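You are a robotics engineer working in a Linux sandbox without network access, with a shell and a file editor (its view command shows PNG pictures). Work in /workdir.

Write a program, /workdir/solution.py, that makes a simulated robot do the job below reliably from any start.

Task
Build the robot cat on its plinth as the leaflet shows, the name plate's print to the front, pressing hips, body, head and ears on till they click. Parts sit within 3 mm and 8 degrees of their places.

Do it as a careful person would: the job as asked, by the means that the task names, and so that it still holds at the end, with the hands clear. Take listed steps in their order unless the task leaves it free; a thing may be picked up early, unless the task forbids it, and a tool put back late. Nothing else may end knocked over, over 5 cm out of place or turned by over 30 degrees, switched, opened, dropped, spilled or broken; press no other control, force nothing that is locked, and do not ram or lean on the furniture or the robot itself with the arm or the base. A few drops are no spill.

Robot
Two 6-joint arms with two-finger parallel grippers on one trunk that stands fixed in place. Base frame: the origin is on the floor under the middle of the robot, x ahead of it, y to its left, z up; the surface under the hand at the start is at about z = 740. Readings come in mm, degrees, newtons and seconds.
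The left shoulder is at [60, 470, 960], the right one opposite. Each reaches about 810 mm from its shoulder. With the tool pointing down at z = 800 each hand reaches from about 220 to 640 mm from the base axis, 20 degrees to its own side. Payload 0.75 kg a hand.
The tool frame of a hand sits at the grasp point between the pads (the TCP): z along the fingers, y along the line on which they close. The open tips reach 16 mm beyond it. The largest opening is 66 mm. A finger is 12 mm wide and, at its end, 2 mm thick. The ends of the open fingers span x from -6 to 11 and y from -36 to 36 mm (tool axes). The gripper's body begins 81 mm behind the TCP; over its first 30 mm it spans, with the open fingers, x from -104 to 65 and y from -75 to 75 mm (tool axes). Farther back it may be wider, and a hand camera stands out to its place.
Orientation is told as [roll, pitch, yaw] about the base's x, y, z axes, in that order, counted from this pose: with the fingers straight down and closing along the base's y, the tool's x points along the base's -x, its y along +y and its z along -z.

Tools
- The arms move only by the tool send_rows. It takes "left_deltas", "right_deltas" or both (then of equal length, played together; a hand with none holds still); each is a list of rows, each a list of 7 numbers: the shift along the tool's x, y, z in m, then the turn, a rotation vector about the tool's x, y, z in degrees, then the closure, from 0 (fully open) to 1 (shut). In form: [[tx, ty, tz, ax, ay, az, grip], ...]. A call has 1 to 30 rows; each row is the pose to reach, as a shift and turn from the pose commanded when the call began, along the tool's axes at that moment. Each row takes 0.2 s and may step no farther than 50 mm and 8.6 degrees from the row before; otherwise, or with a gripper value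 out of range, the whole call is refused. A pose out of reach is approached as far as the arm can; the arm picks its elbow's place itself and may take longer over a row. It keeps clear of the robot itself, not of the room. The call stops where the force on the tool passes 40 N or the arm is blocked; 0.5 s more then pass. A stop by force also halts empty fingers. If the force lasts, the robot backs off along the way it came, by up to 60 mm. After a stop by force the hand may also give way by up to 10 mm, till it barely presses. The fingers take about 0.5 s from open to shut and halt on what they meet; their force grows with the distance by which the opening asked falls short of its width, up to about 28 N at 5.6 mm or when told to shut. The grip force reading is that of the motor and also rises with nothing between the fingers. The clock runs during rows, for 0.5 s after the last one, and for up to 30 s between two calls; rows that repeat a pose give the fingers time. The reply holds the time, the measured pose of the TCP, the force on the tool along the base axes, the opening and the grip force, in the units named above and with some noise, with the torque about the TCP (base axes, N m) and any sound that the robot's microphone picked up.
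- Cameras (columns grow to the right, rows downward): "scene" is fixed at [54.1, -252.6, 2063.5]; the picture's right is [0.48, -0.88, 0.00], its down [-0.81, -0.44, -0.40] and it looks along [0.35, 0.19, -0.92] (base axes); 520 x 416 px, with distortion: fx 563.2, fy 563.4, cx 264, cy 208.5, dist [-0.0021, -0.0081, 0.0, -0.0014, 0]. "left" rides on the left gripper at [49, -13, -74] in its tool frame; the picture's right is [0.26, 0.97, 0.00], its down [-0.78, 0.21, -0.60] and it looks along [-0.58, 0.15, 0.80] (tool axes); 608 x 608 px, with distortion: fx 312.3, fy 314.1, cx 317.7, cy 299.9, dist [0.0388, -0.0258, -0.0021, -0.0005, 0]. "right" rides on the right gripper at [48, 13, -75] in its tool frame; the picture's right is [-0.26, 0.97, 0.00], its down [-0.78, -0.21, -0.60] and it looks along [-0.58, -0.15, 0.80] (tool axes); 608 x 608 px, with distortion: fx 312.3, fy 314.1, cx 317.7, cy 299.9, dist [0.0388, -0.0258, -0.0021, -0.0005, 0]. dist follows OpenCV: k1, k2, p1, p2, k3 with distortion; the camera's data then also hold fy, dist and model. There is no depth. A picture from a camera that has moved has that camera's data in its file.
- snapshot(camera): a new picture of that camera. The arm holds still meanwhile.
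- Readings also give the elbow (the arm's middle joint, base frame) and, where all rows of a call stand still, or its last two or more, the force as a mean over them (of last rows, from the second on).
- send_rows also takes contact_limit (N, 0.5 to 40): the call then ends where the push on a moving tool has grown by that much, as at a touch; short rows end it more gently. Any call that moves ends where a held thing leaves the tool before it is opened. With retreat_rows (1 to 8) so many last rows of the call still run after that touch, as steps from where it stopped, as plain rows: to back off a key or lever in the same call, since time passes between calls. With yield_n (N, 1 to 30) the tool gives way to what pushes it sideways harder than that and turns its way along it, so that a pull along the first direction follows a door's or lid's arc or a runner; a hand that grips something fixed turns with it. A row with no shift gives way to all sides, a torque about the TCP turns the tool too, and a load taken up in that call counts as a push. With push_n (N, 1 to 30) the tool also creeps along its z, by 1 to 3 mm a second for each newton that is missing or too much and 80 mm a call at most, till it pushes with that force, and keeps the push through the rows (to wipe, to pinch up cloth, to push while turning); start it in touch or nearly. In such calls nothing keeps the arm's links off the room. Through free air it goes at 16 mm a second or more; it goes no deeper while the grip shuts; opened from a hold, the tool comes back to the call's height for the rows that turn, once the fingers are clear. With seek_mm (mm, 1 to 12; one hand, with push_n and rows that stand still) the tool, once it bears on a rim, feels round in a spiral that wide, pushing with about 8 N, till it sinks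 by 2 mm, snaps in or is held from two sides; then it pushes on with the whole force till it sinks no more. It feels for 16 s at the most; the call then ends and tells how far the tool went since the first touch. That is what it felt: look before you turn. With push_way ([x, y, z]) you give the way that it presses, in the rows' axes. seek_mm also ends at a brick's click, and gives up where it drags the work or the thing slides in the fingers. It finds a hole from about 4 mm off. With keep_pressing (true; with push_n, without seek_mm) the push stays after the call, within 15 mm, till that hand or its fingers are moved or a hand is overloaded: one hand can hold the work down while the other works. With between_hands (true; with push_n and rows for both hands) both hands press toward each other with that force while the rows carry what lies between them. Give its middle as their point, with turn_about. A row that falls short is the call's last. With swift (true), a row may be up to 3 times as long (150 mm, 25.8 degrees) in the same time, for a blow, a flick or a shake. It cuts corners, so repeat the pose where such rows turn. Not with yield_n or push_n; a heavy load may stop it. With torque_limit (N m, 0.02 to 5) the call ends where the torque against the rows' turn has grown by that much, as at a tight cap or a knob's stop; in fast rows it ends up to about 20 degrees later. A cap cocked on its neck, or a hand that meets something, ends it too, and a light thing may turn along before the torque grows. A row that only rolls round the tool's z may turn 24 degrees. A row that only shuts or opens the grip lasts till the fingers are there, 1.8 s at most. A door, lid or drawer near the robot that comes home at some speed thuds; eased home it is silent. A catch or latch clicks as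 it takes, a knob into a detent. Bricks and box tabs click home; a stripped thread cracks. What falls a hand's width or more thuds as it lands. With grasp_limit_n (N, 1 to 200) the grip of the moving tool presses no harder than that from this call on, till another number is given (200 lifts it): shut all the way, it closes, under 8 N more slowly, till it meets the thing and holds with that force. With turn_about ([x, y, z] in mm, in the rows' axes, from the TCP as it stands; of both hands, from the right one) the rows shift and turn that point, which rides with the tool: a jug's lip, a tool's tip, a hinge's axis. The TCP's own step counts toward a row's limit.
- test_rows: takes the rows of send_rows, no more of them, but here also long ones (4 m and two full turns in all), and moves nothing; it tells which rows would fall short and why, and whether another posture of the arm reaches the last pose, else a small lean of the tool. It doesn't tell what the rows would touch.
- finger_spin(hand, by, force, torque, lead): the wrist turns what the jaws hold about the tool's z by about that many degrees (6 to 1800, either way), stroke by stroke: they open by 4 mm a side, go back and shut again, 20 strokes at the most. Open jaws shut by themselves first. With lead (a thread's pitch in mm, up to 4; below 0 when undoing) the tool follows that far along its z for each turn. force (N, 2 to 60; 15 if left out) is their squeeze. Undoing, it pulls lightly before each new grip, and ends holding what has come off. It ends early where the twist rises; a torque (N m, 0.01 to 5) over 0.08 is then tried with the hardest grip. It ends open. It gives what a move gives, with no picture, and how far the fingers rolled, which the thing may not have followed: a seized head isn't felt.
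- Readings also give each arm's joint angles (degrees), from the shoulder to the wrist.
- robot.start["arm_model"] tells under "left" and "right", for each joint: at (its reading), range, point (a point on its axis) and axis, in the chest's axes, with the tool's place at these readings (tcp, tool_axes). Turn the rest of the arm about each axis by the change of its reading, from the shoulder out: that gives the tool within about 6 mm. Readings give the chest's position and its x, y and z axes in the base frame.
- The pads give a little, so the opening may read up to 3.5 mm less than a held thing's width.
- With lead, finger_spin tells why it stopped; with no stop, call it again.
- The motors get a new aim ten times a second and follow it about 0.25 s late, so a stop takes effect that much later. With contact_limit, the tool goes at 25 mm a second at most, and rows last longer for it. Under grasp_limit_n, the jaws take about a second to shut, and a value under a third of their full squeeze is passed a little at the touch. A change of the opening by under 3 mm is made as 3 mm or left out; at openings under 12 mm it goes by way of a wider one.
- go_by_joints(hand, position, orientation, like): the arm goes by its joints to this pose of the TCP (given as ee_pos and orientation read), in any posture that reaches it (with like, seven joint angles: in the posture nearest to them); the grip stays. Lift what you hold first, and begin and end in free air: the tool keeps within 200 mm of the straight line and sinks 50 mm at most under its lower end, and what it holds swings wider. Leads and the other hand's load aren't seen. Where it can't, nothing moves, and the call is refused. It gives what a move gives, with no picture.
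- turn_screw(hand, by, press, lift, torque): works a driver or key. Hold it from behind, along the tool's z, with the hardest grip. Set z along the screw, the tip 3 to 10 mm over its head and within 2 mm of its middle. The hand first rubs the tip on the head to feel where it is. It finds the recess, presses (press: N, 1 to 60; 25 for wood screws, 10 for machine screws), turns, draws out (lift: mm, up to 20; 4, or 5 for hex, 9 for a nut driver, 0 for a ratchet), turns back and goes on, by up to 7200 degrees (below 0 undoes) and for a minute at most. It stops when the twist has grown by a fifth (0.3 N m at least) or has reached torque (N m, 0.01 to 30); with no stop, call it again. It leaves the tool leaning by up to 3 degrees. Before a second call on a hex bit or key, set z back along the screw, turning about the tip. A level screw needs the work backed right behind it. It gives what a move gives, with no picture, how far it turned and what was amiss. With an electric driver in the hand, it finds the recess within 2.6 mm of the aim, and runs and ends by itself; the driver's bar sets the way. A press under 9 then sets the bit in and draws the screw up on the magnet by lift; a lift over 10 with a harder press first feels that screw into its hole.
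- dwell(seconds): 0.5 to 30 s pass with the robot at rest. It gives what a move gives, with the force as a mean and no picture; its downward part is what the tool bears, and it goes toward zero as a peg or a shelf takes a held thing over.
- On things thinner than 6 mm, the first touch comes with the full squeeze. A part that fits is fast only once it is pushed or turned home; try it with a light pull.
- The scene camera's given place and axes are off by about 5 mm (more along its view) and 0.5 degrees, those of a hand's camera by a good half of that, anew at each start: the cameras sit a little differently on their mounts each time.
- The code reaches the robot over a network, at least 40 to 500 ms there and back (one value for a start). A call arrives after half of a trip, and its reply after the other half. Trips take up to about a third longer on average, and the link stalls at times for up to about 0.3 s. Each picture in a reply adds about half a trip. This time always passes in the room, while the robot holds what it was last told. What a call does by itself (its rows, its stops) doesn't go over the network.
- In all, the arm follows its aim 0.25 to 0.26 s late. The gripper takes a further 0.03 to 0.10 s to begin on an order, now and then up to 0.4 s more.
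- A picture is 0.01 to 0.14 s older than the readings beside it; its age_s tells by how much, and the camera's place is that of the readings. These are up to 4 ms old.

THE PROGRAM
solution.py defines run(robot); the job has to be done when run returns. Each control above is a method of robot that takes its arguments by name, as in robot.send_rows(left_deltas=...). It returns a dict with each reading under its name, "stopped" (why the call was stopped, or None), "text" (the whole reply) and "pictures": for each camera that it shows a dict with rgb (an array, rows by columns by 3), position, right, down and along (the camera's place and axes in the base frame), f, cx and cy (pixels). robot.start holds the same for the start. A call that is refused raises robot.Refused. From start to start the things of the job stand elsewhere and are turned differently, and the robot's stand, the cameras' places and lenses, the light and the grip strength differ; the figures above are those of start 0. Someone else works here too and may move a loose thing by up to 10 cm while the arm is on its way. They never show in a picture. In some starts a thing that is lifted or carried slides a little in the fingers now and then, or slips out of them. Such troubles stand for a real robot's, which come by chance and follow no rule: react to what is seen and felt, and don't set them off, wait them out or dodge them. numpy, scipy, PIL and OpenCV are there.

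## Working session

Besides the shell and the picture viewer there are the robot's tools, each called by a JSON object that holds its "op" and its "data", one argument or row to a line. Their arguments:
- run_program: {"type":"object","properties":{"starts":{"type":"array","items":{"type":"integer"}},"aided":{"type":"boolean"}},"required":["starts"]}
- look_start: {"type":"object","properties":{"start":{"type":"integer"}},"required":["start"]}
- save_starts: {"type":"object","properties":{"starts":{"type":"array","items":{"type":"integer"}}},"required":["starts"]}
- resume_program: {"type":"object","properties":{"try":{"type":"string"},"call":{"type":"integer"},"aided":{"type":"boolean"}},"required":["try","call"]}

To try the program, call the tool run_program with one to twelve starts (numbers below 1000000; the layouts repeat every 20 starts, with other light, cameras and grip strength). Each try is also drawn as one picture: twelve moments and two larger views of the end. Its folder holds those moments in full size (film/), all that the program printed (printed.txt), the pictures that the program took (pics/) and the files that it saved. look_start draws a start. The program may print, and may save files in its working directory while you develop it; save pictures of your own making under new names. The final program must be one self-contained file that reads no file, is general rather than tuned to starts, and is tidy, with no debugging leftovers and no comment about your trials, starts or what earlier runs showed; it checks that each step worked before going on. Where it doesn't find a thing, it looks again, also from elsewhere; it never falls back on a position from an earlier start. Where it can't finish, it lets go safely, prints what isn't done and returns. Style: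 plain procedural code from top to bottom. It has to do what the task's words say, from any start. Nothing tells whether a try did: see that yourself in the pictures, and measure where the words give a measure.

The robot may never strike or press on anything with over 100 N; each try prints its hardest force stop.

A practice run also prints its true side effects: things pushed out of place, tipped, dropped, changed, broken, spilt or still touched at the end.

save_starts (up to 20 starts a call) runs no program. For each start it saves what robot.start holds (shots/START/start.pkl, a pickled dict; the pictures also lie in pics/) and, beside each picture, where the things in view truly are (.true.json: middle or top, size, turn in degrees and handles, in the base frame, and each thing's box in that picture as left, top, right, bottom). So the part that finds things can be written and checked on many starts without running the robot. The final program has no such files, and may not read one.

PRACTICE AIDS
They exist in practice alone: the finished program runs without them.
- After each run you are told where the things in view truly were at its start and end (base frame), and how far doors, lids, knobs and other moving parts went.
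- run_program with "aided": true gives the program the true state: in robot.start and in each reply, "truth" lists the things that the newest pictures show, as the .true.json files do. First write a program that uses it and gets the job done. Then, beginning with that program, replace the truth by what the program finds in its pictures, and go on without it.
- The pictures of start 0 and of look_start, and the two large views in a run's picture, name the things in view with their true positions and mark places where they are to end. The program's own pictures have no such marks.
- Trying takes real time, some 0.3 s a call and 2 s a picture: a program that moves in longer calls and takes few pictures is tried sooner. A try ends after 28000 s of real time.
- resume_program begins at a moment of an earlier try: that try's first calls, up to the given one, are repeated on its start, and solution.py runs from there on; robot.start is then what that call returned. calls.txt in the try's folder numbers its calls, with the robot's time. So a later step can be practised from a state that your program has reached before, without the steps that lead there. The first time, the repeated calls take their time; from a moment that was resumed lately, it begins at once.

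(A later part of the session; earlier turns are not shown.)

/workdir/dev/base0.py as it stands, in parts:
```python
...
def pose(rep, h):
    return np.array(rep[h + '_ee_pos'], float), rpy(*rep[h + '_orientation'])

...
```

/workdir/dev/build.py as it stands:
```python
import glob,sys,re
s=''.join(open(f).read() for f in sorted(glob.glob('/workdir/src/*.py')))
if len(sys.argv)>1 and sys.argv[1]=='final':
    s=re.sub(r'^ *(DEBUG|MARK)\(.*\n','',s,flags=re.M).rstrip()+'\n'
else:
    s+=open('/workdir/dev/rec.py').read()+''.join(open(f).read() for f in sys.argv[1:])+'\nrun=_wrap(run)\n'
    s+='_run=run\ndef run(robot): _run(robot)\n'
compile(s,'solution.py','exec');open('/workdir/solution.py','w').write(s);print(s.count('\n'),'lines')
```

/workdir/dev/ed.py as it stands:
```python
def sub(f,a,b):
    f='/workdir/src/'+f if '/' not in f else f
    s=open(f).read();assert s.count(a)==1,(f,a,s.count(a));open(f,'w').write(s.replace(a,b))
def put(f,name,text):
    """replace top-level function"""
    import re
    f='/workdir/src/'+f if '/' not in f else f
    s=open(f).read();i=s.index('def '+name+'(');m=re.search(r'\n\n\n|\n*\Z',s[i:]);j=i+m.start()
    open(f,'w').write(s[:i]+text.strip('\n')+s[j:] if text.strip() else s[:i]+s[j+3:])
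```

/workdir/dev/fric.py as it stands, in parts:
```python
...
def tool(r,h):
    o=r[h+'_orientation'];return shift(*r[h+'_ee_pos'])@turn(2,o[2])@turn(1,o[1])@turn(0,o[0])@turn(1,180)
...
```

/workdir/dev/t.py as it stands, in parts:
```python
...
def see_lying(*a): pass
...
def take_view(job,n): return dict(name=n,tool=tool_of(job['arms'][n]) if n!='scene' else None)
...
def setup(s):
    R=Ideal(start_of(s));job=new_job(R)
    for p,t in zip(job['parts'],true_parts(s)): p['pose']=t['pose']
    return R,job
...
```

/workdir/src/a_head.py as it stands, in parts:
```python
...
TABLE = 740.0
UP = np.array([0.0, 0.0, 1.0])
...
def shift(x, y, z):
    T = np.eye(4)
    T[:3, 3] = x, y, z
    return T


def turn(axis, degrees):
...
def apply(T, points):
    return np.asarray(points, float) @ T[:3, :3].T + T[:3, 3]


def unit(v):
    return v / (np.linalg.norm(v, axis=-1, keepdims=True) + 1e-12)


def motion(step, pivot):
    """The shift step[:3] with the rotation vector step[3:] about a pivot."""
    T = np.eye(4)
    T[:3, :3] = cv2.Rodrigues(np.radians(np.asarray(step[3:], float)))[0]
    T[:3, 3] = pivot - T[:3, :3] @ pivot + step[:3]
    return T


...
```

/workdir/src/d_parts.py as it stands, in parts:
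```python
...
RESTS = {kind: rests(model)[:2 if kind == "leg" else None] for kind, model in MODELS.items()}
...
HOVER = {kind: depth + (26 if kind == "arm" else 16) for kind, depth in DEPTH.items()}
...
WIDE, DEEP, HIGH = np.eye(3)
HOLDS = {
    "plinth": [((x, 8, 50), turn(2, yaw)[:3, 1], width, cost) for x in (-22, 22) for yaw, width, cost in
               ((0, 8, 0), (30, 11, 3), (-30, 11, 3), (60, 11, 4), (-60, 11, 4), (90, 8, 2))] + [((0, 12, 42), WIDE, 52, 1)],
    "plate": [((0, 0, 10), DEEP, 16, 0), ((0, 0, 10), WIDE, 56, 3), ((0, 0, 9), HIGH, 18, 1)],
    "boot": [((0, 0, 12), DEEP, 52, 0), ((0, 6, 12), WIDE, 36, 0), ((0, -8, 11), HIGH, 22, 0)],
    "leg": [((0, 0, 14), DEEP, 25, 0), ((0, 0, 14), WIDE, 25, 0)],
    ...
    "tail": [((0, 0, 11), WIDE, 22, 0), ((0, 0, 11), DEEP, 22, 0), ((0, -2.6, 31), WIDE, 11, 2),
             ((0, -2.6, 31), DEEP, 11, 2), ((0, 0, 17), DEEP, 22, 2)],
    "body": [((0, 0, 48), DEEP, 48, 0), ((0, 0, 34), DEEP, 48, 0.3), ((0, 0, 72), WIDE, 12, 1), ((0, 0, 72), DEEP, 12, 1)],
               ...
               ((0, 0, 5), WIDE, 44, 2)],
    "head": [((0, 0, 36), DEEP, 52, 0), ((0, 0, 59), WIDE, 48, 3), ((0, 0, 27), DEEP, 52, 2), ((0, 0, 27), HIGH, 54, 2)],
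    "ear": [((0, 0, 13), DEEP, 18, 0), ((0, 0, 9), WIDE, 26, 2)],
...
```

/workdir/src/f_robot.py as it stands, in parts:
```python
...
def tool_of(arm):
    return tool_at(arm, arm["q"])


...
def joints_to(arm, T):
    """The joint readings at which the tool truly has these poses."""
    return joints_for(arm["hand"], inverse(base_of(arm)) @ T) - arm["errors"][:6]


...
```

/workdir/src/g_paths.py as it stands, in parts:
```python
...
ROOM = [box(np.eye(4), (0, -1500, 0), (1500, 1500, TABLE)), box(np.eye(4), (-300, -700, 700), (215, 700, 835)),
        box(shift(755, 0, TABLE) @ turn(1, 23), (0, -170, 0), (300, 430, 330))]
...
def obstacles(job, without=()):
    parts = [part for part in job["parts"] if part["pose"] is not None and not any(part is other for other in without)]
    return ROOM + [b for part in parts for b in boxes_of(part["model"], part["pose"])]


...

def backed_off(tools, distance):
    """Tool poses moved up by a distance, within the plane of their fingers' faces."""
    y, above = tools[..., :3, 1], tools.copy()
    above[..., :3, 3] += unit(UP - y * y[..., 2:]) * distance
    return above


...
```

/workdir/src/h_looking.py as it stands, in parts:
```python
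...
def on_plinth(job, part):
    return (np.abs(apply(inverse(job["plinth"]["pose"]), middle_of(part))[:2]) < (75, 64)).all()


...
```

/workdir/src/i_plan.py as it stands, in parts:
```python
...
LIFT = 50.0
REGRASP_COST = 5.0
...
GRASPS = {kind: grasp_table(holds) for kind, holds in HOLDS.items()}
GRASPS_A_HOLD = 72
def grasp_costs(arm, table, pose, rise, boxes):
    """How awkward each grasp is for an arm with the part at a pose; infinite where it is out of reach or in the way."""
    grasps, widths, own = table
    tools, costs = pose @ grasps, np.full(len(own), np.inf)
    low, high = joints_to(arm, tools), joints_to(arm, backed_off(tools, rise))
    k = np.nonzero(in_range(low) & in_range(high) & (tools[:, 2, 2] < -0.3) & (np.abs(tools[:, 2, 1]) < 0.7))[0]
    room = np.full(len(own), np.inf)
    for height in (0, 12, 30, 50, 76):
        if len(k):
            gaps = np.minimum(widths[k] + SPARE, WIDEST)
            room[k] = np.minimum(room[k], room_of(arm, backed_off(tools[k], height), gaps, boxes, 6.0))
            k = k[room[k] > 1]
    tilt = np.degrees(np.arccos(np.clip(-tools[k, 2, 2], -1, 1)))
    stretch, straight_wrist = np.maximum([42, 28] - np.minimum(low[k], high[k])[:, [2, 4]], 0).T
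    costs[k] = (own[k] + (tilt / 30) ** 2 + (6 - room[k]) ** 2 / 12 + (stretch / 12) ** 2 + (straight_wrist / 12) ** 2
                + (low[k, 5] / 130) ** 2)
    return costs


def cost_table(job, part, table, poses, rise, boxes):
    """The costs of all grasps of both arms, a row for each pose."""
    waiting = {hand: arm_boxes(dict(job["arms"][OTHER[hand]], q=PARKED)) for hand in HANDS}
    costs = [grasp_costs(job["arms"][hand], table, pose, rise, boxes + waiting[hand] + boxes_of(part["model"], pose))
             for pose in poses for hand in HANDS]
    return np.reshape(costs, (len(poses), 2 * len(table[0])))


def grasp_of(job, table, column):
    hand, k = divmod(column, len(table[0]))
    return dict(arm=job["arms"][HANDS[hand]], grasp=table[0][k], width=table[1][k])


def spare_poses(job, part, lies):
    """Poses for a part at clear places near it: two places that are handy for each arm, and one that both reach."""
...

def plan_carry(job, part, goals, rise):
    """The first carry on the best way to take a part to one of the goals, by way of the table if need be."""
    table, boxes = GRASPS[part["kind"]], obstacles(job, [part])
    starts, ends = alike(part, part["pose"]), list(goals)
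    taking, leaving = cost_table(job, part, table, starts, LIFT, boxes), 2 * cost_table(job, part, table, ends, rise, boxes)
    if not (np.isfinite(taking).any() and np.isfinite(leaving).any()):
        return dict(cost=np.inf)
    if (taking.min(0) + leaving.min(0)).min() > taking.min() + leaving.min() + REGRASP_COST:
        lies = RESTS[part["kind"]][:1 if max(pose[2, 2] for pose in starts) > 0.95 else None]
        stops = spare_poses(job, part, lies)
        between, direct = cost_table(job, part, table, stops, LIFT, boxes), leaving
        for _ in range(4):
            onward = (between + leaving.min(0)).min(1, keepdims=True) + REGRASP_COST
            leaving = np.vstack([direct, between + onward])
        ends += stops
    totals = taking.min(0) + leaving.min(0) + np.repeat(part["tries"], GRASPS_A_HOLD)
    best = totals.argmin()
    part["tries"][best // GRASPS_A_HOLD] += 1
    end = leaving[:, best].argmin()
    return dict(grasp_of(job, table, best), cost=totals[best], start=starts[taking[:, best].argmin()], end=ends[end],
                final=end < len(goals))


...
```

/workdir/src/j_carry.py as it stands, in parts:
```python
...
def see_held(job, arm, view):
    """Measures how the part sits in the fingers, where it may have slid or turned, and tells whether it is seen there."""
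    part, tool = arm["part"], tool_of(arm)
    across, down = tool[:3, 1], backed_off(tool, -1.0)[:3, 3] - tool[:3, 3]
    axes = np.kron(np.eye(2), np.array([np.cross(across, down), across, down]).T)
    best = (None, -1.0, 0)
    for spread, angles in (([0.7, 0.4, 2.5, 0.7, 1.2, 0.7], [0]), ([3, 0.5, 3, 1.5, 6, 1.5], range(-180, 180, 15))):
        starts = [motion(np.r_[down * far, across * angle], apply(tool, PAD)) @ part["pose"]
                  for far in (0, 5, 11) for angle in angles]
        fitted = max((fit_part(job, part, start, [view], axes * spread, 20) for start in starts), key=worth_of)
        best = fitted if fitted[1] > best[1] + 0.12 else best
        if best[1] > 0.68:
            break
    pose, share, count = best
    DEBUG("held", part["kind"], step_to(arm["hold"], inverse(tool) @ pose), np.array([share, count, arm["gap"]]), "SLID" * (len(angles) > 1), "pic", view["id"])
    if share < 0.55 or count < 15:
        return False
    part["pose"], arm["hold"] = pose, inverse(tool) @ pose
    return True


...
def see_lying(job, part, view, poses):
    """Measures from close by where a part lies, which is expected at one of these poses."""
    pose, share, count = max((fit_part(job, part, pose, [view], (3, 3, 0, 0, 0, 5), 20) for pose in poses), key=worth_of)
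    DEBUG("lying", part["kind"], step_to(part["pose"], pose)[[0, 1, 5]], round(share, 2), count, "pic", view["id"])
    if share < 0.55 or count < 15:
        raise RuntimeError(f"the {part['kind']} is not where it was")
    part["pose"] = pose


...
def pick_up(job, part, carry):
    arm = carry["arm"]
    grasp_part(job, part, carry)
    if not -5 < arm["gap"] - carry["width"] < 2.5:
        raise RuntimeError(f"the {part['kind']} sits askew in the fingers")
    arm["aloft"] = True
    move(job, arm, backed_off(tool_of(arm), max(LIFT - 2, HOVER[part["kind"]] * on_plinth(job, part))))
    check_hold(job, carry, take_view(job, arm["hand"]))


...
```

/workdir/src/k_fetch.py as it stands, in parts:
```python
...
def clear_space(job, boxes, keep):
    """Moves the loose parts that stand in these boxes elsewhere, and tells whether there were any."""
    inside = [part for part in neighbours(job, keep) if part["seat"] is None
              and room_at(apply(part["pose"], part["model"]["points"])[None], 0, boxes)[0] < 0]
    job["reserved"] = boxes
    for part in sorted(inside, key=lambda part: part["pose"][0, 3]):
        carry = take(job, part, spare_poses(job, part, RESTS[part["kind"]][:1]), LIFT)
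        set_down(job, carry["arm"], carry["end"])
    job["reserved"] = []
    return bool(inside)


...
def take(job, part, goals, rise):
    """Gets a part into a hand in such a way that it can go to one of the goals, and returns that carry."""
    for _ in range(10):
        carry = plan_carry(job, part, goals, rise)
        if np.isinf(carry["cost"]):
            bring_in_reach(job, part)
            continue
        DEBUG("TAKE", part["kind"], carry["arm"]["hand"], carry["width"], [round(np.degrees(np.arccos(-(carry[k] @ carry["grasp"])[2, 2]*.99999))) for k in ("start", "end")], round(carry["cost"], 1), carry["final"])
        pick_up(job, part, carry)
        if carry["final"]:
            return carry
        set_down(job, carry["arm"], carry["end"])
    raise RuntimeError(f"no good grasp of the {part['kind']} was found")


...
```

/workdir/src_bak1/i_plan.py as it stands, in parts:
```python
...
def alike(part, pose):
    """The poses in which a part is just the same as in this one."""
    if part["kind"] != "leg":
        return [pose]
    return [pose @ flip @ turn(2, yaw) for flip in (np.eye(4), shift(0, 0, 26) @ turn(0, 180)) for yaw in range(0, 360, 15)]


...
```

```bash
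cd /workdir && cat > /tmp/e.py <<'E'
exec(open('/workdir/dev/ed.py').read())
f='d_parts.py'
sub(f,'''((0, 0, 59), WIDE, 48, 3), ((0, 0, 27), DEEP, 52, 2), ((0, 0, 27), HIGH, 54, 2)],''','''((0, 0, 63), WIDE, 48, 3), ((0, 0, 27), DEEP, 52, 2),
             ((0, -17, 27), HIGH, 54, 2), ((0, 17, 27), HIGH, 54, 2)],''')
f='i_plan.py'
put(f,'plan_carry','''def lowered(part, pose):
    """A pose shifted up or down till the part just touches the table."""
    return shift(0, 0, TABLE - apply(pose, part["model"]["points"])[:, 2].min()) @ pose


def settled(part, pose):
    """The pose into which a part sinks back when it is let go on an edge."""
    up = pose[:3, :3] @ max((lie[2, :3] for lie in RESTS[part["kind"]]), key=lambda way: way @ pose[2, :3])
    points = apply(pose, part["model"]["points"])
    return lowered(part, motion(np.r_[0, 0, 0, np.degrees(np.arcsin(np.cross(up, UP)))], points[points[:, 2].argmin()]) @ pose)


def plan_carry(job, part, goals, rise):
    """The first carry on the best way to take a part to one of the goals, by way of the table if need be, or None."""
    table, boxes = GRASPS[part["kind"]], obstacles(job, [part])
    starts, ends = alike(part, part["pose"]), list(goals)
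    taking, direct = cost_table(job, part, table, starts, LIFT, boxes), 2 * cost_table(job, part, table, ends, rise, boxes)
    lies = RESTS[part["kind"]][:1 if max(pose[2, 2] for pose in starts) > 0.95 else None]
    leans = [lowered(part, turn(axis, angle) @ shift(0, 0, -TABLE) @ lie) for lie in lies for axis in (0, 1) for angle in (-16, 16)]
    leaving, between = direct, direct[:0]
    for ways, enough in ((lies, taking.min() + direct.min() + REGRASP_COST), (leans[:4], 1000), (leans[4:], 1000)):
        if (taking.min(0) + leaving.min(0)).min() > enough and np.isfinite(taking.min() + direct.min()):
            stops = spare_poses(job, part, ways)
            ends, between = ends + stops, np.vstack([between, cost_table(job, part, table, stops, LIFT, boxes)])
            for _ in range(4):
                onward = (between + leaving.min(0)).min(1, keepdims=True) + REGRASP_COST
                leaving = np.vstack([direct, between + onward])
    totals = taking.min(0) + leaving.min(0) + np.repeat(part["tries"], GRASPS_A_HOLD)
    best = totals.argmin()
    if np.isinf(totals[best]):
        return None
    part["tries"][best // GRASPS_A_HOLD] += 1
    end = leaving[:, best].argmin()
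    return dict(grasp_of(job, table, best), start=starts[taking[:, best].argmin()], end=ends[end], final=end < len(goals))
''')
sub('k_fetch.py','if np.isinf(carry["cost"]):','if not carry:')
sub('k_fetch.py',' round(carry["cost"], 1),',' 0,')
sub('k_fetch.py','''        carry = take(job, part, spare_poses(job, part, RESTS[part["kind"]][:1]), LIFT)
''','''        places = spare_poses(job, part, RESTS[part["kind"]][:1])
        if not places:
            raise RuntimeError(f"there is no room to put the {part['kind']} aside")
        carry = take(job, part, places, LIFT)
''')
sub('j_carry.py','''    part["pose"] = pose
    see_lying(job, part, take_view(job, arm["hand"]), [pose])''','''    part["pose"] = settled(part, pose)
    see_lying(job, part, take_view(job, arm["hand"]), [part["pose"]])''')
E
python /tmp/e.py; export OMP_NUM_THREADS=1 OPENBLAS_NUM_THREADS=1; (timeout 570 python dev/right.py plate tail > /tmp/1.txt 2>&1 & timeout 570 sh -c 'python dev/t.py; python dev/right.py ear head' > /tmp/2.txt 2>&1; wait); cat /tmp/1.txt /tmp/2.txt | sed 's/  */ /g' | cut -c1-170
```

```text
plate [0. 0. 1.] 1(0s) 1(1s)
plate [ 0. -1. 0.] 3(33s) 3(27s)
plate [ 0. 0. -1.] 3(50s) 3(46s)
plate [0. 1. 0.] 3(27s) 3(27s)
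plate [-1. 0. 0.] 3(10s) 2(9s)
plate [1. 0. 0.] 2(6s) 2(4s)
tail [0. 0. 1.] 1(0s) 1(0s)
tail [-1. 0. -0.08] FAIL [ 564. -230.] NG ['hea R20/20', 'ear R0/0'] FAIL [ 458. -340.] NG []
0 15 611 lllllrrrr S S S llllrrrrr
1 17 684 lllllrrrr S S S S PULL-hips llllrrrrr
2 13 603 lllllrrrr S S S llllrrrrr
3 17 637 lllllrrrr S S S PULL-hips llllrrrrr
4 15 576 lllllrrrr S S S llllrrrrr
5 16 620 lllllrrrr S S S PULL-hips llllrrrrr
6 16 633 lllllrrrr S S S PULL-hips llllrrrrr
7 16 638 lllllrrrr S S S PULL-hips llllrrrrr
8 18 638 lllllrrrr S S S llllrrrrr
9 14 578 lllllrrrr S S S llllrrrrr
10 15 638 lllllrrrr S S S PULL-hips llllrrrrr
11 13 613 lllllrrrr S S S PULL-hips llllrrrrr
12 18 661 lllllrrrr S S S S llllrrrrr
13 16 607 lllllrrrr S S llllrrrrr
14 18 669 lllllrrrr PULL-hips S S S llllrrrrr
15 17 603 lllllrrrr S S S llllrrrrr
16 16 611 lllllrrrr S S S hea R40/40* llllrrrrr
17 15 600 lllllrrrr S S S llllrrrrr
18 15 610 lllllrrrr S S S llllrrrrr
19 17 618 lllllrrrr S S S hea R40/40* llllrrrrr
ear [0. 0. 1.] 1(0s) 2(1s)
ear [ 0. -1. 0.] 1(4s) 3(10s)
ear [ 0.9 0. -0.43] 2(9s) 2(9s)
ear [0. 1. 0.] 2(4s) 2(4s)
ear [-0.9 0. -0.43] 4(11s) 2(9s)
head [0. 0. 1.] 1(0s) 1(0s)
head [ 0. -1. 0.] 2(10s) 2(10s)
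head [0. 1. 0.] 2(9s) 2(10s)
head [ 0. -0.45 -0.89] 2(21s) FAIL [650. -64.] NG ['ear R0/0']
head [ 0. 0.45 -0.89] 3(29s) 2(18s)
head [-1. 0. 0.] 1(8s) 1(10s)
head [1. 0. 0.] 2(11s) FAIL [641. -56.] NG []
head [-0.64 0. -0.77] FAIL [ 659. -222.] NG ['ear R0/0'] 2(19s)
```

```bash
cd /workdir && cat > /tmp/a.py <<'E'
__name__='x';exec(open('/workdir/dev/t.py').read())
R,job=setup(0);part=[p for p in job['parts'] if p['kind']=='tail'][0]
for p in job['parts']: p['pose']=None
T=GRASPS['tail']
for lie in RESTS['tail'][:5]:
    poses=[shift(400,-250,0)@turn(2,y)@lie for y in range(0,360,30)]
    c=cost_table(job,part,T,poses,LIFT,ROOM).min(0).reshape(2,-1).min(0)
    print(lie[2,:3],lie[2,3])
    for h,H in enumerate(HOLDS['tail']):
        k=np.nonzero(np.isfinite(c[72*h:72*h+72]))[0]+72*h;z=-T[0][k,:3,2];print('  ',H[0],H[1],sorted(set(np.degrees(np.arctan2(z[:,0]+z[:,1],z[:,2])).round().astype(int).tolist())))
E
python /tmp/a.py
```

```text
[0. 0. 1.] 740.0
   (0, 0, 11) [1. 0. 0.] [-50, -40, -30, -20, -10, 0, 10, 20, 30, 40, 50]
   (0, 0, 11) [0. 1. 0.] []
   (0, -2.6, 31) [1. 0. 0.] [-60, -50, -40, -30, -20, -10, 0, 10, 20, 30, 40, 50, 60]
   (0, -2.6, 31) [0. 1. 0.] []
   (0, 0, 17) [0. 1. 0.] []
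[-1.    0.   -0.08] 752.3048387877727
   (0, 0, 11) [1. 0. 0.] []
   (0, 0, 11) [0. 1. 0.] [-140, -130, -120, -110, -100, -90, -80, -70, -60, -50]
   (0, -2.6, 31) [1. 0. 0.] []
   (0, -2.6, 31) [0. 1. 0.] [-100, -90, -80, -70, -60]
   (0, 0, 17) [0. 1. 0.] [-140, -130, -120, -110, -100, -90, -80, -70, -60, -50]
[ 1.    0.   -0.08] 752.3048387877727
   (0, 0, 11) [1. 0. 0.] []
   (0, 0, 11) [0. 1. 0.] [50, 60, 70, 80, 90, 100, 110, 120, 130, 140]
   (0, -2.6, 31) [1. 0. 0.] []
   (0, -2.6, 31) [0. 1. 0.] [60, 70, 80, 90, 100]
   (0, 0, 17) [0. 1. 0.] [50, 60, 70, 80, 90, 100, 110, 120, 130, 140]
[ 0.    1.   -0.08] 752.3709864866639
   (0, 0, 11) [1. 0. 0.] [50, 60, 70, 80, 90, 100, 110, 120, 130, 140]
   (0, 0, 11) [0. 1. 0.] []
   (0, -2.6, 31) [1. 0. 0.] [90, 100]
   (0, -2.6, 31) [0. 1. 0.] []
   (0, 0, 17) [0. 1. 0.] []
[-0.79  0.54 -0.28] 758.2695367710875
   (0, 0, 11) [1. 0. 0.] []
   (0, 0, 11) [0. 1. 0.] []
   (0, -2.6, 31) [1. 0. 0.] []
   (0, -2.6, 31) [0. 1. 0.] []
   (0, 0, 17) [0. 1. 0.] []
```

```bash
cd /workdir && cat > /tmp/e.py <<'E'
exec(open('/workdir/dev/ed.py').read())
put('g_paths.py','backed_off','''def backed_off(tools, distance):
    """Tool poses moved within the plane of their fingers' faces: up, and also back where they lean far over."""
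    y, z, above = tools[..., :3, 1], tools[..., :3, 2], tools.copy()
    above[..., :3, 3] += unit(UP - y * y[..., 2:] - z * np.clip(30 * (0.72 + z[..., 2:]), 0, 2)) * distance
    return above
''')
sub('d_parts.py',', ((0, 0, 17), DEEP, 22, 2)]',']')
sub('i_plan.py','joints_to(arm, backed_off(tools, rise))','joints_to(arm, shift(0, 0, rise) @ tools)')
sub('j_carry.py','''    across, down = tool[:3, 1], backed_off(tool, -1.0)[:3, 3] - tool[:3, 3]
''','''    across = tool[:3, 1]
    down = unit(across * across[2] - UP)
''')
sub('j_carry.py','''backed_off(tool_of(arm), max(LIFT - 2, HOVER[part["kind"]] * on_plinth(job, part))))''','''shift(0, 0, max(LIFT - 2, HOVER[part["kind"]] * on_plinth(job, part))) @ tool_of(arm))''')
E
python /tmp/e.py; export OMP_NUM_THREADS=1 OPENBLAS_NUM_THREADS=1; (timeout 200 python dev/right.py tail > /tmp/1.txt 2>&1 & timeout 200 python dev/t.py 1 3 7 12 14 16 19 > /tmp/2.txt 2>&1; wait); cat /tmp/1.txt /tmp/2.txt | sed 's/  */ /g' | cut -c1-330
```

```text
tail [0. 0. 1.] 1(0s) 1(1s)
tail [-1. 0. -0.08] 1(6s) 2(12s)
tail [ 1. 0. -0.08] 2(12s) 4(19s)
tail [ 0. 1. -0.08] 2(11s) 2(12s)
tail [-0.79 0.54 -0.28] FAIL [ 677. -127.] NG ['arm R0/0', 'col R0/0'] FAIL [446. 225.] NG []
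tail [ 0.8 0.53 -0.28] FAIL [327. 233.] NG [] FAIL [367. 231.] NG []
tail [ 0. -0.99 0.15] 1(6s) 1(6s)
tail [-0.55 -0.83 0.06] 2(12s) 1(6s)
tail [ 0.55 -0.83 0.06] 1(6s) 4(7s)
1 16 688 lllllrrrr ear L0/0 boo R0/0 arm L0/0 leg L20/20 S S S S pla L0/0 boo R0/0 boo R0/0 leg L0/0 leg R10/10 PULL-hips hip L30/30 tai R10/10 bod L10/10 arm L20/20 arm R20/20 col R20/20 hea R30/30 ear L10/10 ear R10/10 llllrrrrr
3 16 641 lllllrrrr leg R0/0 boo R0/0 boo L0/0 S S S pla L0/0 boo L0/0 boo R0/0 leg R10/10 leg R0/0 PULL-hips hip L20/20 tai R10/10 bod L10/10 arm L20/20 arm R20/20 col R10/10 hea R20/20 ear L20/20 ear R10/10 llllrrrrr
7 16 642 lllllrrrr boo R0/0 boo R0/0 leg L10/10 S S S pla L0/0 boo R0/0 boo R0/0 leg L0/0 leg R0/0 PULL-hips hip L20/20 tai R10/10 bod L10/10 arm L20/20 arm R20/20 col R10/10 hea R20/20 ear L10/10 ear R10/10 llllrrrrr
12 19 664 lllllrrrr boo L0/0 arm L0/0 leg R0/0 leg L20/20 S S S S pla L0/0 boo L0/0 boo R0/0 leg L0/0 leg R0/0 hip L30/30 tai R10/10 bod L10/10 arm L10/10 arm R20/20 col R10/10 hea R20/20 ear L10/10 ear R10/10 llllrrrrr
14 18 672 lllllrrrr boo R0/0 boo L0/0 leg R0/0 PULL-hips hip L30/30 S S S pla L0/0 boo L0/0 boo R0/0 leg L20/20 leg R0/0 hip L10/10 tai R10/10 bod L20/20 arm L20/20 arm R20/20 col R10/10 hea R30/30 ear L20/20 ear R20/20 llllrrrrr
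16 15 614 lllllrrrr boo L0/0 S S S pla L0/0 boo L0/0 boo R0/0 leg L20/20 leg R20/20 hip L50/50 tai R10/10 bod L10/10 arm L20/20 arm R20/20 col R10/10 hea R40/40* hea R10/10 ear L10/10 ear R10/10 llllrrrrr
19 16 621 lllllrrrr boo R0/0 boo L0/0 S S S pla L0/0 boo L0/0 boo R0/0 leg L20/20 leg R0/0 hip L30/30 tai R10/10 bod L30/30 arm L20/20 arm R20/20 col R10/10 hea R40/40* hea R10/10 ear L20/20 ear R10/10 llllrrrrr
```

```bash
cd /workdir && python dev/build.py && df -h . | tail -1 && du -sh runs
```

```text
1995 lines
/dev/vda        252G  3.5G   78G   5% /
1.9G	runs
```

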